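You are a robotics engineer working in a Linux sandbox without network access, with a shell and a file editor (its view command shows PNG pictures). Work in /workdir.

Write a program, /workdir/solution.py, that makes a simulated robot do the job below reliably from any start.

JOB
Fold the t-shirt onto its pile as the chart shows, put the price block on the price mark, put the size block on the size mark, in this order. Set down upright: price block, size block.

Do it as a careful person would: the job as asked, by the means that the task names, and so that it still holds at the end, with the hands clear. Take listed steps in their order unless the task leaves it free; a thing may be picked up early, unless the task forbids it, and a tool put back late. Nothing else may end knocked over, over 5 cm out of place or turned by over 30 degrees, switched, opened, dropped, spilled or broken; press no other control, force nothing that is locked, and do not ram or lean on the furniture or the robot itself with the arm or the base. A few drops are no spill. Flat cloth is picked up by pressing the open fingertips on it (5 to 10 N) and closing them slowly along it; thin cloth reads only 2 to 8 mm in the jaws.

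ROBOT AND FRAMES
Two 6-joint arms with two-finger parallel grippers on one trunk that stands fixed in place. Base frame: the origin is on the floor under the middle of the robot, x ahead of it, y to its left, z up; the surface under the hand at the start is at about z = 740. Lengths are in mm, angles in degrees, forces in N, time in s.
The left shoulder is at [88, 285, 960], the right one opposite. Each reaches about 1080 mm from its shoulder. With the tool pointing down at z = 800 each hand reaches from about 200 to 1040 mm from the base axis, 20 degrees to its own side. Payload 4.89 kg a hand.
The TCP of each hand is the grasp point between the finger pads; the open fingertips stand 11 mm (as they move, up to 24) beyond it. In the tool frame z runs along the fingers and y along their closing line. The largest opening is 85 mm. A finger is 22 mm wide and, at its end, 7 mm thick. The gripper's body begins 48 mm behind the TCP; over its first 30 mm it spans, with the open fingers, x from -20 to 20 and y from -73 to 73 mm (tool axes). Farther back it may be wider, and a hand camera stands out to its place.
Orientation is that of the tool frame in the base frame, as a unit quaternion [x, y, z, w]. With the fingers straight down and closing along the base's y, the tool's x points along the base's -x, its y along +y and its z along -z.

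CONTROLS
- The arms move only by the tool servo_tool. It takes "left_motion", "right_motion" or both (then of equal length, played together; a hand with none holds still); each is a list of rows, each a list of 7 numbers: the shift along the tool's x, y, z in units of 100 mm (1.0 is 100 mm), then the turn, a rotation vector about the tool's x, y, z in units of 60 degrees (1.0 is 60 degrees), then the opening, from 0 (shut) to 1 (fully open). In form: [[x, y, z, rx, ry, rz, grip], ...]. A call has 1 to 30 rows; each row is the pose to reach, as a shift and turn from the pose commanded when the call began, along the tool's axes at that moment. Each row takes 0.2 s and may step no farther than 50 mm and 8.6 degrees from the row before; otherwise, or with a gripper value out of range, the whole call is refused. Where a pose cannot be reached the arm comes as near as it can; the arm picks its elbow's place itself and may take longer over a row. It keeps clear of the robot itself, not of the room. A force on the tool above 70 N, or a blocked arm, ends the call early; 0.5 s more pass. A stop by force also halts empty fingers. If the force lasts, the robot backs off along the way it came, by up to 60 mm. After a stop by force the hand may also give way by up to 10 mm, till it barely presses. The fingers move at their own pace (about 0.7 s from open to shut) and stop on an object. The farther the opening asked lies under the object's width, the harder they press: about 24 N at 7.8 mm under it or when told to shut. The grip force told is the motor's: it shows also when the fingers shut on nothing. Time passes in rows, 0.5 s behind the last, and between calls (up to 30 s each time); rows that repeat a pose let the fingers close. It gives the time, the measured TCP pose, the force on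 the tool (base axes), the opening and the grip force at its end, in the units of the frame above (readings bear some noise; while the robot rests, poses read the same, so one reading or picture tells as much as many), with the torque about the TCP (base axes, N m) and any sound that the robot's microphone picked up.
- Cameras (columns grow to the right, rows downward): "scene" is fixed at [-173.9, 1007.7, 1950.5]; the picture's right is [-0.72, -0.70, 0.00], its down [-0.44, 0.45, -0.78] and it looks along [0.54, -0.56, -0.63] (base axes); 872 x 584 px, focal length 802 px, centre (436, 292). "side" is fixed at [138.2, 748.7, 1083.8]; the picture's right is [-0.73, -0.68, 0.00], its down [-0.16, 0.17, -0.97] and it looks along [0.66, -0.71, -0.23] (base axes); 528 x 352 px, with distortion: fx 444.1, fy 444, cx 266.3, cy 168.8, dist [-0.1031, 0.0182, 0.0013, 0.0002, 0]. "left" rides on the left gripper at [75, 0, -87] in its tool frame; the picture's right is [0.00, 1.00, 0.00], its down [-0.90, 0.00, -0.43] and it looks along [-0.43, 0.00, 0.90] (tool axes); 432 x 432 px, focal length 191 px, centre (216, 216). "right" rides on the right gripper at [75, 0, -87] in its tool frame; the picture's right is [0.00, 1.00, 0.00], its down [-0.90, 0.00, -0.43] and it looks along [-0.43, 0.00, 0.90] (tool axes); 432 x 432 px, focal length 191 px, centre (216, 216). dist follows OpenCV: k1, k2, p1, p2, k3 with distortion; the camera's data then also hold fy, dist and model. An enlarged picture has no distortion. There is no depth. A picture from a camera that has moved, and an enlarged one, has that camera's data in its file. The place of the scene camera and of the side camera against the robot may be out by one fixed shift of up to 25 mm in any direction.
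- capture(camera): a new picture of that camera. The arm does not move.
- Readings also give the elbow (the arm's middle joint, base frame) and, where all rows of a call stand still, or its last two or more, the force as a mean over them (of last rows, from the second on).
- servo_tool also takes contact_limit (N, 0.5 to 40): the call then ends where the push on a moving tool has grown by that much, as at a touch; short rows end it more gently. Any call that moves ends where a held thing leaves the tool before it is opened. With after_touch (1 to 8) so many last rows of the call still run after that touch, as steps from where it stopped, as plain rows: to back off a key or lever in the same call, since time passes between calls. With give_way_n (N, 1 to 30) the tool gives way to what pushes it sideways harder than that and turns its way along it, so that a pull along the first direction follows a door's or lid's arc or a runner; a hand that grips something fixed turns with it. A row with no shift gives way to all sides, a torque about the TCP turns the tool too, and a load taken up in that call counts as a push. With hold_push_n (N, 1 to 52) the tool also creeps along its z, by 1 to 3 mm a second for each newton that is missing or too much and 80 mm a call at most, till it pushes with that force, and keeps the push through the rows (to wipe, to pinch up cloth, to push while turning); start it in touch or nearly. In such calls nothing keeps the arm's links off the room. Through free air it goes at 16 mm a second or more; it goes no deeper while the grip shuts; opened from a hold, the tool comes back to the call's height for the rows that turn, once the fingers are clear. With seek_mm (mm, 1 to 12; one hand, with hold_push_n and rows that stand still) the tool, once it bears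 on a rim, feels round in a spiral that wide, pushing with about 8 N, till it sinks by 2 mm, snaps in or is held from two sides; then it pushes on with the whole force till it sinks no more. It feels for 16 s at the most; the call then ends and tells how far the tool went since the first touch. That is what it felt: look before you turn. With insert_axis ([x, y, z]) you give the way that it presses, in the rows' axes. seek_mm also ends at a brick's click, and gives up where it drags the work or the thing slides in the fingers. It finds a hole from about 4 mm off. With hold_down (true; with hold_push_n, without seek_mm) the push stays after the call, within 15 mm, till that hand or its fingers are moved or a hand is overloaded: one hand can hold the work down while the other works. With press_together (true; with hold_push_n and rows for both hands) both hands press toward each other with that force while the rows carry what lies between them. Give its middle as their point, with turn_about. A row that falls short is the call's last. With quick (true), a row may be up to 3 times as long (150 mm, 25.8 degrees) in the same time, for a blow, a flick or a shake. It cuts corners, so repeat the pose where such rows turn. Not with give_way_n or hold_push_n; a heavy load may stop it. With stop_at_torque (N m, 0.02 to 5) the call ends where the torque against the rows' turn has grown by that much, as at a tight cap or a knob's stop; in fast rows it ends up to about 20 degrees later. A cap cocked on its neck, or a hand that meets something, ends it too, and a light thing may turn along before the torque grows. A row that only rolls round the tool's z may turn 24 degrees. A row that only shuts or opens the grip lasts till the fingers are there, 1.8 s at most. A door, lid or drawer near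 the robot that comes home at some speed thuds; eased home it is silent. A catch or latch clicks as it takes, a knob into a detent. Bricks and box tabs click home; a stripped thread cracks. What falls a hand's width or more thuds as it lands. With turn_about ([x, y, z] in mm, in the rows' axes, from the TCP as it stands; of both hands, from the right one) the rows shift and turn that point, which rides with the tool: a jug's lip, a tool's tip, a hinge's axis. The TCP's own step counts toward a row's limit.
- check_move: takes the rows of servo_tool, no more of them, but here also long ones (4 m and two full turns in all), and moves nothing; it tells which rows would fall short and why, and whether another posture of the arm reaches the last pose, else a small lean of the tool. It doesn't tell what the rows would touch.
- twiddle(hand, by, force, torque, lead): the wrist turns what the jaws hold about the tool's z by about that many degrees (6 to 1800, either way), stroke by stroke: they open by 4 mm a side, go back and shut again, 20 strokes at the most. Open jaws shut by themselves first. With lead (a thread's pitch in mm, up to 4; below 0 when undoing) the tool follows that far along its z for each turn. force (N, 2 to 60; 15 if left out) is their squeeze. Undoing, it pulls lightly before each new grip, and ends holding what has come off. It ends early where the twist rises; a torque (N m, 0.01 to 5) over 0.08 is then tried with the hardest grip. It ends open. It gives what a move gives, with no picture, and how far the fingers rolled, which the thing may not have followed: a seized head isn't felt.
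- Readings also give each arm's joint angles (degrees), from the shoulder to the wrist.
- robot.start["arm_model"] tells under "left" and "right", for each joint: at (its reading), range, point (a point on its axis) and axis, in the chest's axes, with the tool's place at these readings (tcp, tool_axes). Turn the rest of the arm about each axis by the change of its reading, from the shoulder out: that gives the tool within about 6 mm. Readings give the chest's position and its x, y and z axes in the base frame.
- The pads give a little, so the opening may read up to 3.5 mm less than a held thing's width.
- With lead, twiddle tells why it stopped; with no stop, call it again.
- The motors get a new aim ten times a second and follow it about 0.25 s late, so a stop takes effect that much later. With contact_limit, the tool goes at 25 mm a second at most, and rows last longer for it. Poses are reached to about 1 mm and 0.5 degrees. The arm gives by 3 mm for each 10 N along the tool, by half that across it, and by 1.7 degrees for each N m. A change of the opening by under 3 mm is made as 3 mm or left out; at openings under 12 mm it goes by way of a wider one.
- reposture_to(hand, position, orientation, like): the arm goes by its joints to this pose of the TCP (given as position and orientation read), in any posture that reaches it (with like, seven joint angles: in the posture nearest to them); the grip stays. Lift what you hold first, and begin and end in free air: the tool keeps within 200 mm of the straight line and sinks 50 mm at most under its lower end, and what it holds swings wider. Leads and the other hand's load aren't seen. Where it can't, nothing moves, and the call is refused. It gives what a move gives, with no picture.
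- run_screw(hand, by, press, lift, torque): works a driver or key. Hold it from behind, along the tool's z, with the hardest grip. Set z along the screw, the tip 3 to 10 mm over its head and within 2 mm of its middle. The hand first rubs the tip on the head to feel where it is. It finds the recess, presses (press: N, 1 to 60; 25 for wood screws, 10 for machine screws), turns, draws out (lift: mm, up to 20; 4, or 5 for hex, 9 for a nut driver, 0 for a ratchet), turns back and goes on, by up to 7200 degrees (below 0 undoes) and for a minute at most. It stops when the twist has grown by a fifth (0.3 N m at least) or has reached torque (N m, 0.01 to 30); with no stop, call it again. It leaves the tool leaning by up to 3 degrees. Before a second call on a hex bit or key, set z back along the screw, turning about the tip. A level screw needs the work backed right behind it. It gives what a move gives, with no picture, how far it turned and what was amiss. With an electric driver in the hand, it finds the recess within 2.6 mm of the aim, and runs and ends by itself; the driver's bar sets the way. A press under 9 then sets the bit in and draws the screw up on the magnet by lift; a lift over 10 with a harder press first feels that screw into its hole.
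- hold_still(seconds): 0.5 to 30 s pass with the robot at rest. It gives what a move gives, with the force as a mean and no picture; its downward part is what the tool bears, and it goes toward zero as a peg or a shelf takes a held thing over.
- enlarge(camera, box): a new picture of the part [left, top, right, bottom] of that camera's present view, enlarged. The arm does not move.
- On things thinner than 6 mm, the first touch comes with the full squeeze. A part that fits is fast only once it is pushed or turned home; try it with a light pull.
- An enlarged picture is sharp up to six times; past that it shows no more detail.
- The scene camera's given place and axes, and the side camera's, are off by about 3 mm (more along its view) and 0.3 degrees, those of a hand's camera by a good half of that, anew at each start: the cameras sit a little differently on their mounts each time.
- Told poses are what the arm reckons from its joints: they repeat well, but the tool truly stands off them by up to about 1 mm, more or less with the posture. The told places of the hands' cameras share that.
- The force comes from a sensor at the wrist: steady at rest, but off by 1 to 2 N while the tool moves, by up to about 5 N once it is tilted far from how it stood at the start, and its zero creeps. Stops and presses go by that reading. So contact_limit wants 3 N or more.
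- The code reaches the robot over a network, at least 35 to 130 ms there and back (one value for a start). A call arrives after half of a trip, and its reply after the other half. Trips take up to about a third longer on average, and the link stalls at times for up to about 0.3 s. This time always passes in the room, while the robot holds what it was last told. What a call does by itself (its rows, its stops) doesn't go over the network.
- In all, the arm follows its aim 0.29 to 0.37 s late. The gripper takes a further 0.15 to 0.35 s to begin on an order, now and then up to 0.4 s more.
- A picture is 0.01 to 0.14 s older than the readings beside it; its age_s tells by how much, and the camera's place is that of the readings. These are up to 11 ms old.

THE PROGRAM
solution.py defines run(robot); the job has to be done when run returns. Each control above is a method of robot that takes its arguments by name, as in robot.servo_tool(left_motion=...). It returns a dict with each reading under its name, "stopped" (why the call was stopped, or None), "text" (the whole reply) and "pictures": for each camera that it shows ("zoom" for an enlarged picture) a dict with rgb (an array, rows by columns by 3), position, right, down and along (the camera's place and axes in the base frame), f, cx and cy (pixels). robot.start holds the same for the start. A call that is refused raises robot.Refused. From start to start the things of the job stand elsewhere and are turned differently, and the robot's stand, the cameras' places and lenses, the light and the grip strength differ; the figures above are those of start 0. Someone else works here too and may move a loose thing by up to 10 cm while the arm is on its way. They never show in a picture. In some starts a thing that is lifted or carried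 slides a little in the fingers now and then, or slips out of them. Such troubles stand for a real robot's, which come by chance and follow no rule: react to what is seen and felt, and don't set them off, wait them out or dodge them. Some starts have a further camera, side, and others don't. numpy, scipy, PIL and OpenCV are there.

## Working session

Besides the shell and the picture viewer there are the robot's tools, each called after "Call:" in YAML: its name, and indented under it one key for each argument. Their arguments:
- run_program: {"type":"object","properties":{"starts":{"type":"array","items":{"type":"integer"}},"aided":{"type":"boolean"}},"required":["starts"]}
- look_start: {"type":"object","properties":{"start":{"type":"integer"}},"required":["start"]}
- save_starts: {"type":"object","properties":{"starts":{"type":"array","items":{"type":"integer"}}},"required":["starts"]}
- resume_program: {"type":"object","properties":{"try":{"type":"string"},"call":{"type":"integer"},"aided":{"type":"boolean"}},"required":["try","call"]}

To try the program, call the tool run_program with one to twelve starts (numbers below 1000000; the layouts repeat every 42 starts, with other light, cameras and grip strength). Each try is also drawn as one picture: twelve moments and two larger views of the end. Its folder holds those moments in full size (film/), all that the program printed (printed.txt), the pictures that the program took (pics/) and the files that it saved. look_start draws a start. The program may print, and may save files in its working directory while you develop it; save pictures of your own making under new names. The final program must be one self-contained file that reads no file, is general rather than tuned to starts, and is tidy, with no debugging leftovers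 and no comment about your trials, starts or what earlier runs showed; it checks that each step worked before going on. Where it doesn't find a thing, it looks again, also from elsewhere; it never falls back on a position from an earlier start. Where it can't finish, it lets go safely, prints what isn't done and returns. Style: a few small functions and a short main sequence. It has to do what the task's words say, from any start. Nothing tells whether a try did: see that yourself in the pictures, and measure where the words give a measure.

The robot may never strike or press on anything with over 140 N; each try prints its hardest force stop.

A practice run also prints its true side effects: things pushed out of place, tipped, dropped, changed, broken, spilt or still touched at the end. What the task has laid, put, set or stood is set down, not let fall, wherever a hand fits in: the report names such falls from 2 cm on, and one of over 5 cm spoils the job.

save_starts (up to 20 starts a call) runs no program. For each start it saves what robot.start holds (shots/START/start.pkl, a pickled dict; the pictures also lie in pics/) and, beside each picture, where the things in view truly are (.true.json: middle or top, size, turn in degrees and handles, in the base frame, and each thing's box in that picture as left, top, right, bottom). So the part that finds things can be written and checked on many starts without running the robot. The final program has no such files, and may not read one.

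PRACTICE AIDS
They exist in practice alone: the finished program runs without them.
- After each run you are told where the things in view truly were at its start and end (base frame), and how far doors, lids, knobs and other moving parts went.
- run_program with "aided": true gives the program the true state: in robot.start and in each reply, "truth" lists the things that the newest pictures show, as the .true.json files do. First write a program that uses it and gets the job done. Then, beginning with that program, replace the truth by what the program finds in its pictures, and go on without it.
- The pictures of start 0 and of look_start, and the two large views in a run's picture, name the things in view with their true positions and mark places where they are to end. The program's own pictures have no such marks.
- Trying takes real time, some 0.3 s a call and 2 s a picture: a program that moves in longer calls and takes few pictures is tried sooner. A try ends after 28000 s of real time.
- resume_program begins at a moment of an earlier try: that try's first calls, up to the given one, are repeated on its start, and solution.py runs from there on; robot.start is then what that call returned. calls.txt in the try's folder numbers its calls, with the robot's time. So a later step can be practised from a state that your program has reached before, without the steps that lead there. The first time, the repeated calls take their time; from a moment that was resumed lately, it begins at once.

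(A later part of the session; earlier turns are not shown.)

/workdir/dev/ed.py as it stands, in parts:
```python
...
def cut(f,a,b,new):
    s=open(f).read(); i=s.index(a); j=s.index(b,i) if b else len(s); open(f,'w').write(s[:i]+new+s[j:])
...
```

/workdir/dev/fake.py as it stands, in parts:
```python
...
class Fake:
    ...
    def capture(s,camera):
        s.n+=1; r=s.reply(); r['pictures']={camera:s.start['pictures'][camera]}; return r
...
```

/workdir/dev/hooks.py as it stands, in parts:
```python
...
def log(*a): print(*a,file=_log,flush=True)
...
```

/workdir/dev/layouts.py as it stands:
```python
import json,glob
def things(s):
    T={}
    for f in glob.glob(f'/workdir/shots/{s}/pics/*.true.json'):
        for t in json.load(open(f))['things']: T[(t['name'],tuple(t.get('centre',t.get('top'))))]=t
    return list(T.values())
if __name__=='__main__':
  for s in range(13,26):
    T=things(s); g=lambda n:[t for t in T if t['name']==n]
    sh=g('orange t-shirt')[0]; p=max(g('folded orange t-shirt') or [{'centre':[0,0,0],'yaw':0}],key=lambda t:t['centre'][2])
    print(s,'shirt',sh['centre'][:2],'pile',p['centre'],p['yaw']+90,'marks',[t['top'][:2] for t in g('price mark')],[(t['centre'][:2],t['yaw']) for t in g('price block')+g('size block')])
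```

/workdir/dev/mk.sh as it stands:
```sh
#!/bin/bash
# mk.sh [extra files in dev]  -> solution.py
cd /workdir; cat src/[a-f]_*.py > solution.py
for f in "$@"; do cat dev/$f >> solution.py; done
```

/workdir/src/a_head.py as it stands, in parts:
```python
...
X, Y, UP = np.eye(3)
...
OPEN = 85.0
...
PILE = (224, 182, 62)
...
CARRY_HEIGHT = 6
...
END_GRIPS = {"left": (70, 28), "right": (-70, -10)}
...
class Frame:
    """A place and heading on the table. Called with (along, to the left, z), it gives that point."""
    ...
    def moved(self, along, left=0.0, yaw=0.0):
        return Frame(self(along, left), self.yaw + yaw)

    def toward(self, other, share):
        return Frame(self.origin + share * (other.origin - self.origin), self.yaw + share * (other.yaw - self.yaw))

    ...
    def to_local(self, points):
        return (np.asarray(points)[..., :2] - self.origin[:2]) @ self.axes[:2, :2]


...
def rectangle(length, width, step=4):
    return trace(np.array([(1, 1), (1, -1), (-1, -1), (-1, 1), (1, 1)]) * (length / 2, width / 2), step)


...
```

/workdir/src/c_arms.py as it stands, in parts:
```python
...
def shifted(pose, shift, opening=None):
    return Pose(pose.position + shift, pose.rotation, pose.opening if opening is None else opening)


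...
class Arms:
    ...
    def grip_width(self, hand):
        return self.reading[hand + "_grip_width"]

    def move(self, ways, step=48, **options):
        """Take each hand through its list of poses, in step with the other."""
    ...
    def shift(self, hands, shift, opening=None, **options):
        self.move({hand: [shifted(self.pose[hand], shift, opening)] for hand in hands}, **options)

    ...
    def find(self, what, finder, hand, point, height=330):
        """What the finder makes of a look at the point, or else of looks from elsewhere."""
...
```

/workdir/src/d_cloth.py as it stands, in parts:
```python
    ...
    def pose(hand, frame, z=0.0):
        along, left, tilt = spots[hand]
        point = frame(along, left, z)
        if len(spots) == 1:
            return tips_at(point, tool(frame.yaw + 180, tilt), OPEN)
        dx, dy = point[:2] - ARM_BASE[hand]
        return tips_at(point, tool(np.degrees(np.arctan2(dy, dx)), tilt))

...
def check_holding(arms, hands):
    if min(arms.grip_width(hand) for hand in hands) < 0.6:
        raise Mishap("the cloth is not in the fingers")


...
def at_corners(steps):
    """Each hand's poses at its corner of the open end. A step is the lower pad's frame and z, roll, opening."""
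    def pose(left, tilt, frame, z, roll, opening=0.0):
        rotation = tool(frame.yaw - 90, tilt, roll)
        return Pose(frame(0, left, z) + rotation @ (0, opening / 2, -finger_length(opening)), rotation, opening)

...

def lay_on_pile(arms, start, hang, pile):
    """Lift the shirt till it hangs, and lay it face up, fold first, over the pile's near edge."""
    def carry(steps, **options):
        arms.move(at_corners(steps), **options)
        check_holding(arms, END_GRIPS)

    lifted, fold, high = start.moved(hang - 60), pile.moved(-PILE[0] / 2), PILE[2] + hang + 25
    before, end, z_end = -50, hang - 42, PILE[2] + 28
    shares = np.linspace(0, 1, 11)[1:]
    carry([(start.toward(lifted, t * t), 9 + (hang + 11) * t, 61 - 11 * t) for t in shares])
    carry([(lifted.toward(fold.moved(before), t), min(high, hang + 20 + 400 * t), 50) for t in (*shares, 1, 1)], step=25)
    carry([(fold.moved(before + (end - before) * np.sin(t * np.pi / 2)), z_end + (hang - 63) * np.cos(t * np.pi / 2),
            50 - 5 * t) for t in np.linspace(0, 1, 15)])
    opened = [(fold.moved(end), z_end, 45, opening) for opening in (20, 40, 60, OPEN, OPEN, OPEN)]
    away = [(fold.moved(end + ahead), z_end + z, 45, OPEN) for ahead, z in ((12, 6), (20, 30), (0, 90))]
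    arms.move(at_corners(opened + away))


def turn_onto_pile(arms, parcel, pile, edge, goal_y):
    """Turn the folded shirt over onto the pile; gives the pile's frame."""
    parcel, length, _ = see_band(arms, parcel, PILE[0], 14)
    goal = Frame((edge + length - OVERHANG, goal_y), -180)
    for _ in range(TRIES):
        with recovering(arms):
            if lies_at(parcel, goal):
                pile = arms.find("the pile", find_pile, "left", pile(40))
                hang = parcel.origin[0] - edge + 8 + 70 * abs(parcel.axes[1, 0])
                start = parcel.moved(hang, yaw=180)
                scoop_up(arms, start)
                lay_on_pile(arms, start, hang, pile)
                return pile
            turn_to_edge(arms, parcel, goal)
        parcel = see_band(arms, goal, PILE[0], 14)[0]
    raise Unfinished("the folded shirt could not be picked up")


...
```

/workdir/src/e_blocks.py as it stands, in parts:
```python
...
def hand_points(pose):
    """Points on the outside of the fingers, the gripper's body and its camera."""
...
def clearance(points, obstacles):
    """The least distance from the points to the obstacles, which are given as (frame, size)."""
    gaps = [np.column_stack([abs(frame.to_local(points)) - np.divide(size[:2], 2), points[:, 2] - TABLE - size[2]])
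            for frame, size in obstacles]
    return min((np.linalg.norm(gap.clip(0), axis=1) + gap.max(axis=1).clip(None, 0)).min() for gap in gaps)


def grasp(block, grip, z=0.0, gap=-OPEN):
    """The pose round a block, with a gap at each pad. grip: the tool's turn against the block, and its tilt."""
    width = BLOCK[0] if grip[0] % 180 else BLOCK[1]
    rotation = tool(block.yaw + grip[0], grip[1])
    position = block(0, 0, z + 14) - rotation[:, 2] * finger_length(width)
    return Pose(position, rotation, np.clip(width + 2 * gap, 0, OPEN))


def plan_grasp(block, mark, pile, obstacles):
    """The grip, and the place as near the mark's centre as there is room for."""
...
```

View /workdir/dev/t.png

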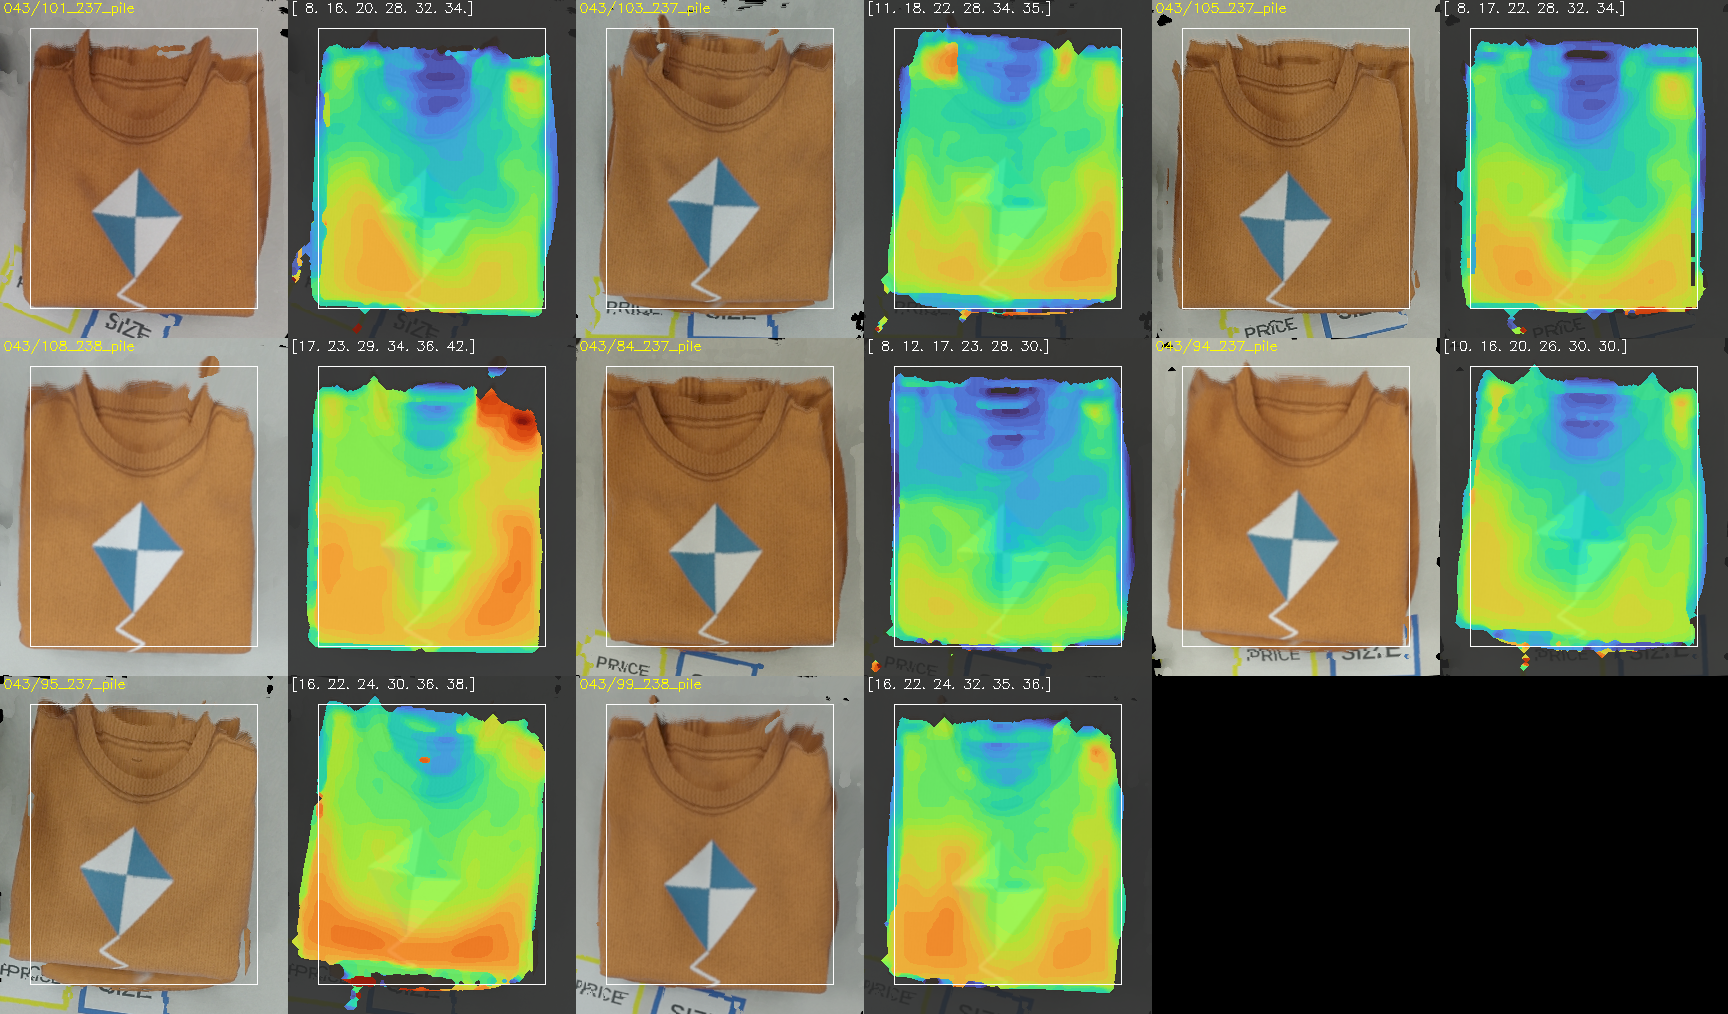

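```bash
cd /workdir/dev; cat ed.py; python3 - <<'EOF'
from ed import *
cut(D,'def lay_on_pile(','def turn_onto_pile(','''def lay_on_pile(arms, start, hang, pile):
    """Lift the shirt till it hangs, stand its fold on the pile's near end, and lay it down face up."""
    def carry(steps, **options):
        arms.move(at_corners(steps), **options)
        check_holding(arms, END_GRIPS)

    lifted, fold, touch = start.moved(hang - 60), pile.moved(-PILE[0] / 2 - 7), PILE[2] + hang - 13
    end, z_end = hang - 35, PILE[2] + 28
    shares = np.linspace(0, 1, 11)[1:]
    carry([(start.toward(lifted, t * t), 9 + (hang + 11) * t, 61 - 11 * t) for t in shares])
    carry([(lifted.toward(fold, t), min(touch + 38, hang + 20 + 400 * t), 50) for t in (*shares, 1, 1)], step=25)
    stand = [(fold, touch + z, 50) for z in (25, 25, 25, 15, 7, 0, -5)]
    carry(stand + [(fold.moved(end * np.sin(t * np.pi / 2)),
                    z_end + (touch - 10 - z_end) * np.cos(t * np.pi / 2) * (1 - t / 4), 50 - 5 * t)
                   for t in np.linspace(0, 1, 16)])
    opened = [(fold.moved(end), z_end, 45, opening) for opening in (20, 40, 60, OPEN, OPEN, OPEN)]
    away = [(fold.moved(end + ahead), z_end + z, 45, OPEN) for ahead, z in ((12, 6), (20, 30), (0, 90))]
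    arms.move(at_corners(opened + away))


''')
EOF
sed -n '/def lay_on_pile/,/def turn_onto_pile/p' ../src/d_cloth.py; cat fake2.py | head -80; ls ../shots | head -50
```

```text
def sub(f,a,b):
    s=open(f).read(); assert s.count(a)==1,(f,a,s.count(a)); open(f,'w').write(s.replace(a,b))
def cut(f,a,b,new):
    s=open(f).read(); i=s.index(a); j=s.index(b,i) if b else len(s); open(f,'w').write(s[:i]+new+s[j:])
A,B,C,D,E,F=[f'/workdir/src/{n}.py' for n in 'a_head b_vision c_arms d_cloth e_blocks f_main'.split()]
def lay_on_pile(arms, start, hang, pile):
    """Lift the shirt till it hangs, stand its fold on the pile's near end, and lay it down face up."""
    def carry(steps, **options):
        arms.move(at_corners(steps), **options)
        check_holding(arms, END_GRIPS)

    lifted, fold, touch = start.moved(hang - 60), pile.moved(-PILE[0] / 2 - 7), PILE[2] + hang - 13
    end, z_end = hang - 35, PILE[2] + 28
    shares = np.linspace(0, 1, 11)[1:]
    carry([(start.toward(lifted, t * t), 9 + (hang + 11) * t, 61 - 11 * t) for t in shares])
    carry([(lifted.toward(fold, t), min(touch + 38, hang + 20 + 400 * t), 50) for t in (*shares, 1, 1)], step=25)
    stand = [(fold, touch + z, 50) for z in (25, 25, 25, 15, 7, 0, -5)]
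    carry(stand + [(fold.moved(end * np.sin(t * np.pi / 2)),
                    z_end + (touch - 10 - z_end) * np.cos(t * np.pi / 2) * (1 - t / 4), 50 - 5 * t)
                   for t in np.linspace(0, 1, 16)])
    opened = [(fold.moved(end), z_end, 45, opening) for opening in (20, 40, 60, OPEN, OPEN, OPEN)]
    away = [(fold.moved(end + ahead), z_end + z, 45, OPEN) for ahead, z in ((12, 6), (20, 30), (0, 90))]
    arms.move(at_corners(opened + away))


def turn_onto_pile(arms, parcel, pile, edge, goal_y):
import sys,glob; sys.path.insert(0,'/workdir/dev')
from fake import Fake
from layouts import things
import fake
src=''.join(open(f).read() for f in sorted(glob.glob('/workdir/src/[a-f]_*.py')))
EXTRA={13:((848,90,792),-112)}
def trial(n,blocks_only=False):
    g={}; exec(src,g); np=g['np']; Frame=g['Frame']; T=things(n); get=lambda k:[t for t in T if t['name']==k]
    sh=get('orange t-shirt')[0]; c=np.array(sh['own_corners']); hem=(c[0]+c[1])/2; u=np.array(sh['neck'])-hem
    P=get('folded orange t-shirt')
    p=max(P,key=lambda t:t['centre'][2]) if P else dict(centre=EXTRA.get(n,((830,100,0),0))[0],yaw=EXTRA.get(n,(0,-90))[1])
    st=dict(shirt=Frame(hem,np.degrees(np.arctan2(u[1],u[0]))),crease={1:260.,-1:260.},length=446)
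    mk=(get('price mark') or [None])[0]; mk=np.array(mk['top']) if mk else np.array(get('size mark')[0]['top'])+[0,95,0]
    marks={'price':Frame(mk),'size':Frame(mk-[0,95,0])}
    B={k:Frame(get(k+' block')[0]['centre'],get(k+' block')[0]['yaw']) if get(k+' block') else Frame(mk+[150,170,0]) for k in marks}
    g['table_edge']=lambda p:mk[0]-62; g['find_pile']=lambda pic,*a:Frame(p['centre'],p['yaw']+90); g['find_mark']=lambda pic,k:marks[k]
    g['find_shirt']=lambda *a:(st['shirt'],st['shirt'].to_base(g['SHIRT'])); g['side_reach']=lambda s,o,side:dict(left=st['crease'][side],right=st['crease'][side]); g['plan_view']=lambda *a:0; g['cloth_outline']=lambda *a:0; g['stands_at']=lambda p,k,pl:B[k] is pl
    g['find_band']=lambda *a:(st['shirt'],st['length'],183); g['collar_end']=lambda *a:None; g['find_block']=lambda pic,k,m,*a:B[k]
    def wrap(name,fn):
        f=g[name]
        def w(*a,**k):
            r=f(*a,**k); fn(a,r); return r
        g[name]=w
    wrap('slide',lambda a,r:st.update(shirt=a[1][-1])); wrap('turn_side_over',lambda a,r:st['crease'].update({a[3]:91.}))
    wrap('turn_hem_over',lambda a,r:st.update(shirt=a[1].moved(48),length=228))
    f=Fake(n); out=[]; f.edge=mk[0]-60
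    def placed(a,r):
        k=min(B,key=lambda k:np.linalg.norm(B[k].origin-a[0].origin)); B[k]=a[1]; out.append(f'{k} across {a[2]} off {(a[1].origin-marks[k].origin)[:2].round()} yaw {a[1].yaw} z {[round(p.position[2]-r[0].position[2]+6) for p in r].count(44)}x44 max {max(round(p.position[2]-r[0].position[2]+6) for p in r)} n {len(r)} minx {min(p.position[0] for p in r)-f.edge:.0f}')
    wrap("plan_route",placed); g["check_square"]=lambda *a:None
    g['Arms'].grip_width=lambda s,h:40.
    servo=f.servo_tool
    def sv(**k):
        m=len(f.notes); r=servo(**k); fr=sys._getframe(1); names=[]
        while fr: names.append(fr.f_code.co_name); fr=fr.f_back
        if len(f.notes)>m: f.notes[-1]='<'.join([x for x in names if x not in('play','move','shift','w')][:2])+' '+f.notes[-1].split(' q ')[0]
        return r
    f.servo_tool=sv
    if blocks_only: g['fold_shirt']=lambda a,e,p:p
    g['run'](f)
    print('start',n,'time',round(f.t),'calls',f.n,'pile',p['centre'][:2],p['yaw']+90,'edge',mk[0]-60,'|',' | '.join(out)); 
    for x in f.notes:
        if 'short {}' not in x or int(x.split('clear (')[1].split(',')[0])<int(__import__('os').environ.get('LIM',37)): print('    ',x)
for a in sys.argv[1:]:
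    if a!='-b': trial(int(a),'-b' in sys.argv)
0
1
10
11
12
13
14
15
16
17
18
19
2
20
21
22
23
24
25
3
4
5
6
7
8
9
```

```bash
cd /workdir/dev; cat layouts.py; python3 - <<'EOF'
from layouts import things
for t in things(21): print(t)
EOF
cat > clr.py <<'EOF'
import sys,glob
from layouts import things
g={}; exec(''.join(open(f).read() for f in sorted(glob.glob('/workdir/src/[a-f]_*.py'))),g); globals().update({k:v for k,v in g.items() if k[0]!='_'})
for n in range(26):
    T=things(n); get=lambda k:[t for t in T if t['name']==k]
    P=sorted(get('folded orange t-shirt'),key=lambda t:t['centre'][2])
    if len(P)<3 or not get('price mark'): continue
    F=[Frame(p['centre'],p['yaw']+90) for p in P]; pile=F[2]; mk=np.array(get('price mark')[0]['top']); out=[]
    for k,m in(('price',Frame(mk)),('size',Frame(mk-[0,95,0]))):
        b=get(k+' block'); b=Frame(b[0]['centre'],b[0]['yaw']) if b else Frame(mk+[150,170,0])
        obs=g['pile_obstacles'](pile) if 'pile_obstacles' in g else [(pile,(*PILE[:2],PILE[2]+40))]
        grip,pl=plan_grasp(b,m,pile,obs); pts=np.array([pl(*p,1) for p in rectangle(55,28,2)])
        out.append(f'{k} {(pl.origin-m.origin)[:2].round()} yaw {pl.yaw:.0f} grip {grip} clr '+' '.join('%.0f'%clearance(pts,[(f,(229,189,62))]) for f in F)+' hand %.0f'%clearance(hand_points(grasp(pl,grip,gap=5)),[(F[2],(229,189,62))]))
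    print(n,'rel',pile.to_local(F[0].origin).round(),pile.to_local(F[1].origin).round(),' | '.join(out))
EOF
python3 clr.py
```

```text
import json,glob
def things(s):
    T={}
    for f in glob.glob(f'/workdir/shots/{s}/pics/*.true.json'):
        for t in json.load(open(f))['things']: T[(t['name'],tuple(t.get('centre',t.get('top'))))]=t
    return list(T.values())
if __name__=='__main__':
  for s in range(13,26):
    T=things(s); g=lambda n:[t for t in T if t['name']==n]
    sh=g('orange t-shirt')[0]; p=max(g('folded orange t-shirt') or [{'centre':[0,0,0],'yaw':0}],key=lambda t:t['centre'][2])
    print(s,'shirt',sh['centre'][:2],'pile',p['centre'],p['yaw']+90,'marks',[t['top'][:2] for t in g('price mark')],[(t['centre'][:2],t['yaw']) for t in g('price block')+g('size block')])
{'name': 'orange t-shirt', 'centre': [867.0, -327.0, 742.0], 'corners': [[635.0, -494.0, 742.0], [982.0, -580.0, 743.0], [982.0, -75.0, 743.0], [635.0, -161.0, 742.0]], 'top_z': 748.0, 'own_corners': [[635.0, -494.0, 742.0], [635.0, -161.0, 742.0], [982.0, -75.0, 743.0], [982.0, -580.0, 743.0]], 'lies_open': 1.0, 'neck': [1070.0, -327.0, 742.0]}
{'name': 'price block', 'centre': [823.0, 294.0, 757.0], 'size': [55.0, 28.0, 34.0], 'yaw': -172.0, 'tilt': 0, 'foot_top_z': [740.0, 774.0]}
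{'name': 'price mark', 'top': [647.0, 190.0, 740.0], 'size': [84.0, 62.0], 'yaw': -90.0}
{'name': 'size block', 'centre': [727.0, 322.0, 757.0], 'size': [55.0, 28.0, 34.0], 'yaw': 132.0, 'tilt': 0, 'foot_top_z': [740.0, 774.0]}
{'name': 'size mark', 'top': [647.0, 95.0, 740.0], 'size': [84.0, 62.0], 'yaw': -90.0}
{'name': 'folded orange t-shirt', 'centre': [763.0, 127.0, 792.0], 'size': [189.0, 229.0, 21.0], 'yaw': -104.0, 'tilt': 0, 'foot_top_z': [782.0, 802.0], 'box': [0, 307, 21, 334]}
0 rel [7. 9.] [12.  4.] price [0. 0.] yaw -270 grip (270, 10) clr 5 8 -1 hand 11 | size [0. 0.] yaw -270 grip (270, 10) clr 20 24 13 hand 13
2 rel [4. 3.] [13. -0.] price [0. 0.] yaw -90 grip (90, 10) clr 107 112 101 hand 106 | size [0. 0.] yaw 90 grip (0, 10) clr 106 115 102 hand 69
3 rel [7. 4.] [13.  1.] price [0. 0.] yaw -270 grip (180, 10) clr 55 57 45 hand 14 | size [0. 0.] yaw 90 grip (0, 10) clr 59 65 52 hand 22
4 rel [6. 6.] [12.  2.] price [0. 0.] yaw 90 grip (0, 10) clr 58 59 48 hand 19 | size [0. 0.] yaw -90 grip (0, 10) clr 61 67 55 hand 24
7 rel [ 5. -3.] [11. -7.] price [0. 0.] yaw -90 grip (0, 10) clr 81 88 77 hand 49 | size [0. 0.] yaw -90 grip (0, 10) clr 68 76 65 hand 35
8 rel [2. 0.] [ 8. -6.] price [0. 0.] yaw -64 grip (0, 10) clr -3 8 0 hand 17 | size [0. 0.] yaw -90 grip (90, 10) clr 19 22 15 hand 6
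9 rel [6. 8.] [13.  4.] price [0. 0.] yaw -90 grip (0, 10) clr 112 115 106 hand 73 | size [0. 0.] yaw -90 grip (90, 10) clr 121 126 114 hand 116
10 rel [ 4. -1.] [11. -3.] price [-12.   0.] yaw -273 grip (270, 10) clr 3 9 -1 hand 2 | size [-16.   3.] yaw -270 grip (270, 10) clr -2 9 -3 hand 4
12 rel [7. 6.] [13.  3.] price [0. 0.] yaw -90 grip (90, 10) clr 19 22 10 hand 18 | size [0. 0.] yaw -90 grip (90, 10) clr 25 31 18 hand 20
14 rel [ 4. -2.] [11. -5.] price [0. 0.] yaw -270 grip (270, 10) clr 7 12 2 hand 4 | size [-4.  0.] yaw -276 grip (270, 10) clr 2 9 -1 hand 2
17 rel [4. 2.] [10. -5.] price [-4. 18.] yaw -338 grip (270, 10) clr -7 3 -3 hand 0 | size [0. 0.] yaw -248 grip (270, 10) clr 4 9 0 hand 4
18 rel [5. 3.] [13. -0.] price [-6.  0.] yaw -90 grip (90, 10) clr 4 9 -3 hand 2 | size [-6.  0.] yaw -90 grip (90, 10) clr 2 12 -1 hand 2
22 rel [7. 9.] [13.  2.] price [0. 0.] yaw -90 grip (90, 10) clr 19 21 10 hand 17 | size [0. 0.] yaw -90 grip (90, 10) clr 36 42 29 hand 29
23 rel [7. 7.] [12. -0.] price [0. 0.] yaw -270 grip (180, 10) clr 43 48 37 hand 6 | size [0. 0.] yaw -90 grip (90, 10) clr 63 67 55 hand 53
24 rel [7. 5.] [12.  2.] price [0. 0.] yaw -90 grip (90, 10) clr 80 82 71 hand 74 | size [0. 0.] yaw -90 grip (0, 10) clr 85 92 80 hand 46
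25 rel [6. 5.] [13.  1.] price [0. 0.] yaw -90 grip (90, 10) clr 23 27 16 hand 21 | size [0. 0.] yaw -270 grip (270, 10) clr 26 32 19 hand 22
```

```bash
cd /workdir; ls runs/034*; ls runs/034_start59/pics | head -5; cat runs/034_start59/printed.txt | head; grep -E "put_down|plan_grasp|find_block|stands_at|find_pile" runs/034_start59/log.txt
```

```text
runs/034_start42:
calls.txt
film
film.png
log.txt
pics
printed.txt
scan_094_pile.pkl
solution.py

runs/034_start43:
calls.txt
film
film.png
log.txt
pics
printed.txt
scan_096_pile.pkl
solution.py

runs/034_start49:
calls.txt
film
film.png
log.txt
pics
printed.txt
scan_095_pile.pkl
solution.py

runs/034_start52:
calls.txt
film
film.png
log.txt
pics
printed.txt
scan_094_pile.pkl
solution.py

runs/034_start54:
calls.txt
film
film.png
log.txt
pics
printed.txt
scan_094_pile.pkl
solution.py

runs/034_start56:
calls.txt
film
film.png
log.txt
pics
printed.txt
scan_094_pile.pkl
solution.py

runs/034_start57:
calls.txt
film
film.png
log.txt
pics
printed.txt
scan_095_pile.pkl
solution.py

runs/034_start59:
calls.txt
film
film.png
log.txt
pics
printed.txt
scan_094_pile.pkl
solution.py

runs/034_start60:
calls.txt
film
film.png
log.txt
pics
printed.txt
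scan_094_pile.pkl
solution.py

runs/034_start62:
calls.txt
film
film.png
log.txt
pics
printed.txt
scan_096_pile.pkl
solution.py

runs/034_start63:
calls.txt
film
film.png
log.txt
pics
printed.txt
scan_094_pile.pkl
solution.py

runs/034_start64:
calls.txt
film
film.png
log.txt
pics
printed.txt
scan_098_pile.pkl
solution.py
000_left.json
000_left.png
000_right.json
000_right.png
000_scene.json
  > find_pile F(767,144,22.8)
  > find_pile F(767,144,22.8)
  > find_pile F(774,146,24.2)
  > find_block F(642,363,135.0)
  > find_block F(830,332,49.4)
  > plan_grasp ((270 10) F(646,207,-337.2))
  > find_block F(642,363,137.1)
[102] put_down<set_block t=190 | l [644 209 788] e[-0.9 -0.9 -0.5] F[-0.5  1.3 -0.3] w54.8 f28.5 
[103] put_down<set_block t=192 | l [645 209 774] e[ 0.  -1.   9.5] F[-0.2 -0.3  0.7] w54.8 f28.4 stopped in row 8 (left hand): the force on the tool changed by as much as was asked; the commanded pose now lies on the row's line, as far along as the tool got
[104] put_down<set_block t=193 | l [645 209 774] e[0. 0. 0.] F[-0.2 -0.5  0. ] w65.9 f0.1 
[105] put_down<set_block t=195 | l [644 209 895] e[-0.3  0.1  0.4] F[ 0.  -0.2 -0.4] w65.9 f0.1 
  > stands_at True
  > find_block F(830,332,50.2)
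  > find_block None
  > plan_grasp ((270 10) F(649,95,-247.2))
  > find_block F(827,332,49.6)
[115] put_down<set_block t=214 | l [603 169 817] e[-0.4 -0.1 -0.5] F[ 0.2 -0.1 -0.9] w55.1 f28.5 
[116] put_down<set_block t=217 | l [645  94 788] e[-0.7  0.2 -0.6] F[-1.  -0.6 -0.6] w55.1 f29.1 
[117] put_down<set_block t=219 | l [646  93 774] e[-0.1 -0.3  8.7] F[-0.2 -0.3  1. ] w55.1 f28.9 stopped in row 7 (left hand): the force on the tool changed by as much as was asked; the commanded pose now lies on the row's line, as far along as the tool got
[118] put_down<set_block t=220 | l [646  93 774] e[0. 0. 0.] F[0.2 0.1 0.2] w65.9 f0.1 
[119] put_down<set_block t=222 | l [646  95 894] e[0.5 1.4 0.3] F[-0.3 -0.4 -0.6] w65.9 f0.0 
  > stands_at True
  > stands_at True
```

```bash
cd /workdir/dev; cat > x15.py <<'EOF'
def fold_shirt(arms,edge,pile): return arms.find("the pile", find_pile, "left", pile(40))
def _pt(arms):
    arms.robot.capture(camera='left'); return {round(t['centre'][2]/21):(np.array(t['centre'][:2]),t['yaw']) for t in arms.robot.truth if t['name'].startswith('folded')}
_put=put_down
def put_down(arms,route):
    last=_pt(arms); rng=np.random.default_rng(len(route))
    def note(tag):
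        now=_pt(arms); d={k:((now[k][0]-last[k][0]).round().astype(int).tolist(),now[k][1]-last[k][1]) for k in now if k in last}; last.update(now)
        log('  CYC',tag,max([abs(np.array(v[0])).max() for v in d.values()] or [-1]),d)
    for i in range(5):
        j=np.array([*rng.normal(size=2)*1.5,0])*(i>0)
        r=[shifted(p,j) for p in route]
        arms.move({'left':r},step=30); note(f'{i} carried')
        arms.shift(["left"], -(CARRY_HEIGHT + 2) * UP, step=2, contact_limit=12); low=arms.pose['left']
        arms.shift(["left"], 0, opening=arms.grip_width("left") + 11)
        arms.shift(["left"], 120 * UP); note(f'{i} up')
        arms.shift(["left"], -120 * UP); arms.shift(['left'],0,opening=0)
        arms.move({'left':r[::-1]},step=30)
    _put(arms,route)
EOF
./mk.sh hooks.py x15.py
```

```text
(no output)
```

Call:
run_program:
  starts: [92,94,95,101,102,103,105]
  aided: true

```text
start 92: the program ran to its end; ended at 355 s after 180 calls; force stops 0; side effects: none; picture: runs/044_start92/film.png
truly, at the start (base frame, mm): orange t-shirt middle [850.0, -299.0, 742.0], its own corners (two of the hem, then the upper outer ends) [[618.0, -465.0, 742.0], [619.0, -132.0, 742.0], [966.0, -48.0, 743.0], [963.0, -552.0, 743.0]], the middle of its top edge [1053.0, -301.0, 742.0], 100% lying open; price block middle [784.0, 301.0, 757.0], turned -2.0 degrees; price mark top [647.0, 190.0, 740.0], turned -90.0 degrees; size block middle [871.0, 307.0, 757.0], turned 172.0 degrees; size mark top [647.0, 95.0, 740.0], turned -90.0 degrees; folded orange t-shirt middle [801.0, 129.0, 792.0], turned -64.0 degrees; folded orange t-shirt middle [811.0, 127.0, 771.0], turned -63.0 degrees; folded orange t-shirt middle [803.0, 130.0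, 750.0], turned -66.0 degrees
truly, at the end (base frame, mm): orange t-shirt middle [850.0, -299.0, 742.0], its own corners (two of the hem, then the upper outer ends) [[618.0, -465.0, 742.0], [619.0, -132.0, 742.0], [966.0, -48.0, 743.0], [963.0, -552.0, 743.0]], the middle of its top edge [1053.0, -301.0, 742.0], 100% lying open; price block middle [656.0, 181.0, 757.0], turned -63.0 degrees; price mark top [647.0, 190.0, 740.0], turned -90.0 degrees; size block middle [649.0, 98.0, 757.0], turned -90.0 degrees; size mark top [647.0, 95.0, 740.0], turned -90.0 degrees; folded orange t-shirt middle [802.0, 125.0, 792.0], turned -60.0 degrees; folded orange t-shirt middle [811.0, 124.0, 771.0], turned -59.0 degrees; folded orange t-shirt middle [804.0, 125.0, 750.0], turned -62.0 degrees

start 94: the program ran to its end; ended at 303 s after 145 calls; force stops 0; side effects: none; picture: runs/044_start94/film.png
truly, at the start (base frame, mm): orange t-shirt middle [841.0, -305.0, 742.0], its own corners (two of the hem, then the upper outer ends) [[622.0, -488.0, 742.0], [598.0, -156.0, 742.0], [937.0, -45.0, 743.0], [974.0, -548.0, 743.0]], the middle of its top edge [1043.0, -290.0, 742.0], 100% lying open; price block middle [643.0, 336.0, 757.0], turned 76.0 degrees; price mark top [647.0, 190.0, 740.0], turned -90.0 degrees; size block middle [837.0, 351.0, 757.0], turned 108.0 degrees; size mark top [647.0, 95.0, 740.0], turned -90.0 degrees; folded orange t-shirt middle [761.0, 161.0, 792.0], turned -93.0 degrees; folded orange t-shirt middle [772.0, 157.0, 771.0], turned -92.0 degrees; folded orange t-shirt middle [765.0, 160.0, 750.0], turned -95.0 degrees
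truly, at the end (base frame, mm): orange t-shirt middle [841.0, -305.0, 742.0], its own corners (two of the hem, then the upper outer ends) [[622.0, -488.0, 742.0], [598.0, -156.0, 742.0], [937.0, -45.0, 743.0], [974.0, -548.0, 743.0]], the middle of its top edge [1043.0, -290.0, 742.0], 100% lying open; price block middle [637.0, 196.0, 757.0], turned 93.0 degrees; price mark top [647.0, 190.0, 740.0], turned -90.0 degrees; size block middle [633.0, 96.0, 757.0], turned 90.0 degrees; size mark top [647.0, 95.0, 740.0], turned -90.0 degrees; folded orange t-shirt middle [770.0, 160.0, 792.0], turned -94.0 degrees; folded orange t-shirt middle [780.0, 156.0, 771.0], turned -92.0 degrees; folded orange t-shirt middle [774.0, 159.0, 750.0], turned -95.0 degrees

start 95: the program ran to its end; ended at 243 s after 125 calls; force stops 0; side effects: none; picture: runs/044_start95/film.png
truly, at the start (base frame, mm): orange t-shirt middle [892.0, -188.0, 742.0], its own corners (two of the hem, then the upper outer ends) [[650.0, -338.0, 742.0], [672.0, -6.0, 742.0], [1024.0, 56.0, 743.0], [989.0, -447.0, 743.0]], the middle of its top edge [1094.0, -202.0, 742.0], 100% lying open; price block middle [897.0, 373.0, 757.0], turned -3.0 degrees; price mark top [697.0, 290.0, 740.0], turned -90.0 degrees; size block middle [724.0, 364.0, 757.0], turned 131.0 degrees; size mark top [697.0, 195.0, 740.0], turned -90.0 degrees; folded orange t-shirt middle [807.0, 197.0, 792.0], turned -83.0 degrees; folded orange t-shirt middle [819.0, 202.0, 771.0], turned -82.0 degrees; folded orange t-shirt middle [813.0, 205.0, 750.0], turned -84.0 degrees
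truly, at the end (base frame, mm): orange t-shirt middle [892.0, -188.0, 742.0], its own corners (two of the hem, then the upper outer ends) [[650.0, -338.0, 742.0], [672.0, -6.0, 742.0], [1024.0, 56.0, 743.0], [989.0, -447.0, 743.0]], the middle of its top edge [1094.0, -202.0, 742.0], 100% lying open; price block middle [698.0, 292.0, 757.0], turned 8.0 degrees; price mark top [697.0, 290.0, 740.0], turned -90.0 degrees; size block middle [678.0, 193.0, 757.0], turned 99.0 degrees; size mark top [697.0, 195.0, 740.0], turned -90.0 degrees; folded orange t-shirt middle [808.0, 197.0, 792.0], turned -83.0 degrees; folded orange t-shirt middle [821.0, 202.0, 771.0], turned -81.0 degrees; folded orange t-shirt middle [814.0, 205.0, 750.0], turned -84.0 degrees; basket tray middle [595.0, -895.0, 978.0], turned 179.0 degrees

start 101: the program ran to its end; ended at 287 s after 136 calls; force stops 0; side effects: none; picture: runs/044_start101/film.png
truly, at the start (base frame, mm): orange t-shirt middle [850.0, -286.0, 742.0], its own corners (two of the hem, then the upper outer ends) [[619.0, -454.0, 742.0], [618.0, -121.0, 742.0], [964.0, -34.0, 743.0], [966.0, -538.0, 743.0]], the middle of its top edge [1053.0, -286.0, 742.0], 100% lying open; price block middle [642.0, 363.0, 757.0], turned 136.0 degrees; price mark top [647.0, 190.0, 740.0], turned -90.0 degrees; size block middle [828.0, 333.0, 757.0], turned 49.0 degrees; size mark top [647.0, 95.0, 740.0], turned -90.0 degrees; folded orange t-shirt middle [766.0, 144.0, 792.0], turned -68.0 degrees; folded orange t-shirt middle [777.0, 143.0, 771.0], turned -67.0 degrees; folded orange t-shirt middle [769.0, 147.0, 750.0], turned -69.0 degrees
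truly, at the end (base frame, mm): orange t-shirt middle [850.0, -286.0, 742.0], its own corners (two of the hem, then the upper outer ends) [[619.0, -454.0, 742.0], [618.0, -121.0, 742.0], [964.0, -34.0, 743.0], [966.0, -538.0, 743.0]], the middle of its top edge [1053.0, -286.0, 742.0], 100% lying open; price block middle [645.0, 206.0, 757.0], turned 23.0 degrees; price mark top [647.0, 190.0, 740.0], turned -90.0 degrees; size block middle [649.0, 97.0, 757.0], turned 113.0 degrees; size mark top [647.0, 95.0, 740.0], turned -90.0 degrees; folded orange t-shirt middle [773.0, 141.0, 792.0], turned -65.0 degrees; folded orange t-shirt middle [782.0, 139.0, 771.0], turned -64.0 degrees; folded orange t-shirt middle [775.0, 142.0, 750.0], turned -66.0 degrees

start 102: the program ran to its end; ended at 368 s after 169 calls; force stops 0; side effects: none; picture: runs/044_start102/film.png
truly, at the start (base frame, mm): orange t-shirt middle [849.0, -340.0, 742.0], its own corners (two of the hem, then the upper outer ends) [[604.0, -487.0, 742.0], [632.0, -155.0, 742.0], [984.0, -98.0, 743.0], [943.0, -601.0, 743.0]], the middle of its top edge [1051.0, -357.0, 742.0], 100% lying open; price block middle [823.0, 260.0, 757.0], turned 152.0 degrees; price mark top [647.0, 140.0, 740.0], turned -90.0 degrees; size block middle [693.0, 284.0, 757.0], turned -163.0 degrees; size mark top [647.0, 45.0, 740.0], turned -90.0 degrees; folded orange t-shirt middle [768.0, 84.0, 792.0], turned -89.0 degrees; folded orange t-shirt middle [781.0, 84.0, 771.0], turned -88.0 degrees; folded orange t-shirt middle [773.0, 87.0, 750.0], turned -91.0 degrees
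truly, at the end (base frame, mm): orange t-shirt middle [849.0, -340.0, 742.0], its own corners (two of the hem, then the upper outer ends) [[604.0, -487.0, 742.0], [632.0, -155.0, 742.0], [984.0, -98.0, 743.0], [943.0, -601.0, 743.0]], the middle of its top edge [1051.0, -357.0, 742.0], 100% lying open; price block middle [640.0, 139.0, 757.0], turned -90.0 degrees; price mark top [647.0, 140.0, 740.0], turned -90.0 degrees; size block middle [642.0, 45.0, 757.0], turned -88.0 degrees; size mark top [647.0, 45.0, 740.0], turned -90.0 degrees; folded orange t-shirt middle [770.0, 84.0, 792.0], turned -89.0 degrees; folded orange t-shirt middle [783.0, 84.0, 771.0], turned -88.0 degrees; folded orange t-shirt middle [774.0, 87.0, 750.0], turned -91.0 degrees

start 103: the program ran to its end; ended at 306 s after 136 calls; force stops 0; side effects: none; picture: runs/044_start103/film.png
truly, at the start (base frame, mm): orange t-shirt middle [900.0, -289.0, 742.0], its own corners (two of the hem, then the upper outer ends) [[660.0, -442.0, 742.0], [678.0, -110.0, 742.0], [1028.0, -43.0, 743.0], [1001.0, -547.0, 743.0]], the middle of its top edge [1102.0, -300.0, 742.0], 100% lying open; price block middle [778.0, 309.0, 757.0], turned 155.0 degrees; price mark top [697.0, 190.0, 740.0], turned -90.0 degrees; size block middle [945.0, 307.0, 757.0], turned 119.0 degrees; size mark top [697.0, 95.0, 740.0], turned -90.0 degrees; folded orange t-shirt middle [805.0, 109.0, 792.0], turned -90.0 degrees; folded orange t-shirt middle [818.0, 108.0, 771.0], turned -89.0 degrees; folded orange t-shirt middle [809.0, 112.0, 750.0], turned -91.0 degrees
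truly, at the end (base frame, mm): orange t-shirt middle [900.0, -289.0, 742.0], its own corners (two of the hem, then the upper outer ends) [[660.0, -442.0, 742.0], [678.0, -110.0, 742.0], [1028.0, -43.0, 743.0], [1001.0, -547.0, 743.0]], the middle of its top edge [1102.0, -300.0, 742.0], 100% lying open; price block middle [676.0, 195.0, 757.0], turned -89.0 degrees; price mark top [697.0, 190.0, 740.0], turned -90.0 degrees; size block middle [677.0, 96.0, 757.0], turned 90.0 degrees; size mark top [697.0, 95.0, 740.0], turned -90.0 degrees; folded orange t-shirt middle [806.0, 109.0, 792.0], turned -90.0 degrees; folded orange t-shirt middle [819.0, 108.0, 771.0], turned -89.0 degrees; folded orange t-shirt middle [810.0, 112.0, 750.0], turned -91.0 degrees

start 105: the program ran to its end; ended at 295 s after 147 calls; force stops 0; side effects: none; picture: runs/044_start105/film.png
truly, at the start (base frame, mm): orange t-shirt middle [867.0, -327.0, 742.0], its own corners (two of the hem, then the upper outer ends) [[635.0, -494.0, 742.0], [635.0, -161.0, 742.0], [982.0, -75.0, 743.0], [982.0, -580.0, 743.0]], the middle of its top edge [1070.0, -327.0, 742.0], 100% lying open; price block middle [823.0, 294.0, 757.0], turned -172.0 degrees; price mark top [647.0, 190.0, 740.0], turned -90.0 degrees; size block middle [727.0, 322.0, 757.0], turned 132.0 degrees; size mark top [647.0, 95.0, 740.0], turned -90.0 degrees; folded orange t-shirt middle [763.0, 127.0, 792.0], turned -104.0 degrees; folded orange t-shirt middle [772.0, 117.0, 771.0], turned -103.0 degrees; folded orange t-shirt middle [767.0, 126.0, 750.0], turned -106.0 degrees
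truly, at the end (base frame, mm): orange t-shirt middle [867.0, -327.0, 742.0], its own corners (two of the hem, then the upper outer ends) [[635.0, -494.0, 742.0], [635.0, -161.0, 742.0], [982.0, -75.0, 743.0], [982.0, -580.0, 743.0]], the middle of its top edge [1070.0, -327.0, 742.0], 100% lying open; price block middle [647.0, 191.0, 757.0], turned -103.0 degrees; price mark top [647.0, 190.0, 740.0], turned -90.0 degrees; size block middle [627.0, 105.0, 757.0], turned 77.0 degrees; size mark top [647.0, 95.0, 740.0], turned -90.0 degrees; folded orange t-shirt middle [766.0, 126.0, 792.0], turned -104.0 degrees; folded orange t-shirt middle [775.0, 117.0, 771.0], turned -103.0 degrees; folded orange t-shirt middle [770.0, 125.0, 750.0], turned -106.0 degrees
```

```bash
cd /workdir; for s in 92 94 102 105; do echo == $s; grep -E "CYC.* [1-9][0-9]* \{|>|let_go|leaves|left the" runs/044_start$s/log.txt | cut -c1-230; done
```

```text
== 92
  > find_mark F(649,192,0.0)
  > find_mark F(648,98,0.0)
  > find_pile F(800,132,25.6)
  > table_edge 587
  > find_pile F(801,131,26.0)
  > find_block F(785,302,177.8)
  > find_block F(871,309,172.4)
  > plan_grasp ((180 10) F(649,192,-244.0))
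  > find_block F(784,302,177.5)
  CYC 4 carried 4 {36: ([0, -4], 3.0), 38: ([1, -3], 2.0), 37: ([0, -2], 3.0)}
  > stands_at True
  > find_block F(870,309,172.6)
  > find_block None
  > plan_grasp ((90 10) F(648,98,-90.0))
  > find_block F(872,308,171.9)
[117] put_down<set_block t=226 | l [630 296 780] e[  0.  125.4 -38.1] F[-0.1  1.2  0.7] w25.3 f1.8 stopped in row 21 (left hand): the held thing left the tool; the commanded pose is now the measured one
[118] let_go<recovering t=229 | l [630 295 840] e[-0.2 -0.3  0.4] F[-0.5  0.5 -0.1] w47.5 f0.0 | r [ 600 -520 1060] e[ 0.2 -0.1 -0.1] F[ 0.1 -0.2 -0.3] w85.1 f0.0 
  > stands_at False
  > find_block F(667,318,78.7)
  > find_block F(659,183,114.0)
  > plan_grasp ((270 10) F(648,98,-270.0))
  > find_block F(665,319,78.1)
  > stands_at True
  > stands_at True
== 94
  > find_mark F(649,191,0.0)
  > find_mark F(649,97,0.0)
  > find_pile F(763,162,-2.5)
  > table_edge 587
  > find_pile F(762,162,-2.5)
  > find_block F(643,337,76.0)
  > find_block F(840,353,108.9)
  > plan_grasp ((270 10) F(637,191,-272.5))
  > find_block F(643,336,76.4)
[13] let_go<recovering t=20 | l [639 337 833] e[-0.7  0.1 -0.8] F[ 0.3 -0.1 -0.1] w22.0 f0.1 | r [ 600 -520 1060] e[ 0.   0.5 -0.2] F[0.3 0.5 0.1] w85.2 f0.1 
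  > stands_at False
  > find_block F(730,343,77.9)
  > find_block None
  > plan_grasp ((270 10) F(637,191,-272.5))
  > find_block F(730,343,77.5)
  CYC 0 carried 4 {38: ([4, -1], 0.0), 36: ([4, 0], 1.0), 37: ([3, -1], 1.0)}
  CYC 3 carried 2 {38: ([1, 0], 0.0), 36: ([2, 0], 0.0), 37: ([2, 0], 0.0)}
  > stands_at True
  > find_block F(840,353,109.4)
  > find_block None
  > plan_grasp ((270 10) F(633,97,-270.0))
  > find_block F(837,352,108.1)
  CYC 0 carried 3 {38: ([3, 0], 0.0), 36: ([2, 0], -1.0), 37: ([2, 0], -1.0)}
  CYC 2 carried 1 {38: ([1, 0], -1.0), 36: ([1, -1], 0.0), 37: ([1, 0], 0.0)}
  > stands_at True
  > stands_at True
== 102
  > find_mark F(645,140,0.0)
  > find_mark F(645,44,0.0)
  > find_pile F(767,85,1.1)
  > table_edge 583
  > find_pile F(767,84,1.4)
  > find_block F(823,260,152.1)
  > find_block F(692,285,16.9)
  > plan_grasp ((90 10) F(639,140,-90.0))
  > find_block F(821,260,151.4)
  > stands_at True
  > find_block F(691,285,16.6)
  > find_block None
  > plan_grasp ((270 10) F(641,44,-268.6))
  > find_block F(691,284,17.2)
  CYC 0 up 1 {38: ([1, 0], 0.0), 37: ([1, 0], 0.0), 36: ([0, 0], 0.0)}
  CYC 1 up 1 {38: ([1, 0], 0.0), 37: ([1, 0], 0.0), 36: ([1, 0], 0.0)}
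[106] put_down<set_block t=245 | l [628 193 818] e[  0.7 134.4  38. ] F[ 0.6 -0.7  0.4] w11.5 f2.0 stopped in row 21 (left hand): the held thing left the tool; the commanded pose is now the measured one
[107] let_go<recovering t=247 | l [628 193 877] e[-0.3 -0.1 -0.5] F[ 0.4 -0.8 -1. ] w33.8 f0.1 | r [ 600 -520 1060] e[ 0.   0.5 -0.3] F[-0.3  0.4 -0.3] w85.3 f0.0 
  > stands_at False
  > find_block F(633,233,90.0)
  > find_block F(641,137,90.0)
  > plan_grasp ((270 10) F(641,44,-268.6))
  > find_block F(632,232,90.0)
  > stands_at True
  > stands_at True
== 105
  > find_mark F(648,190,0.0)
  > find_mark F(648,95,0.0)
  > find_pile F(763,128,-13.4)
  > table_edge 586
  > find_pile F(764,128,-13.3)
  > find_block F(824,295,8.1)
  > find_block F(729,323,132.2)
  > plan_grasp ((270 10) F(648,190,-283.3))
  > find_block F(825,292,7.6)
  CYC 1 up 1 {38: ([1, 0], 0.0), 37: ([0, 0], 0.0), 36: ([1, 0], 0.0)}
  CYC 2 carried 1 {38: ([0, 0], 0.0), 36: ([0, 0], 0.0), 37: ([1, 0], 0.0)}
  CYC 2 up 1 {38: ([1, -1], 0.0), 37: ([1, 0], 0.0), 36: ([1, 0], 0.0)}
  CYC 3 up 1 {38: ([0, 0], 0.0), 37: ([0, 0], 0.0), 36: ([0, -1], 0.0)}
  CYC 4 up 1 {38: ([1, 0], 0.0), 37: ([1, 0], 0.0), 36: ([1, 0], 0.0)}
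  > stands_at True
  > find_block F(729,323,132.7)
  > find_block None
  > plan_grasp ((270 10) F(628,104,-283.3))
  > find_block F(727,323,132.5)
  > stands_at True
  > stands_at True
```

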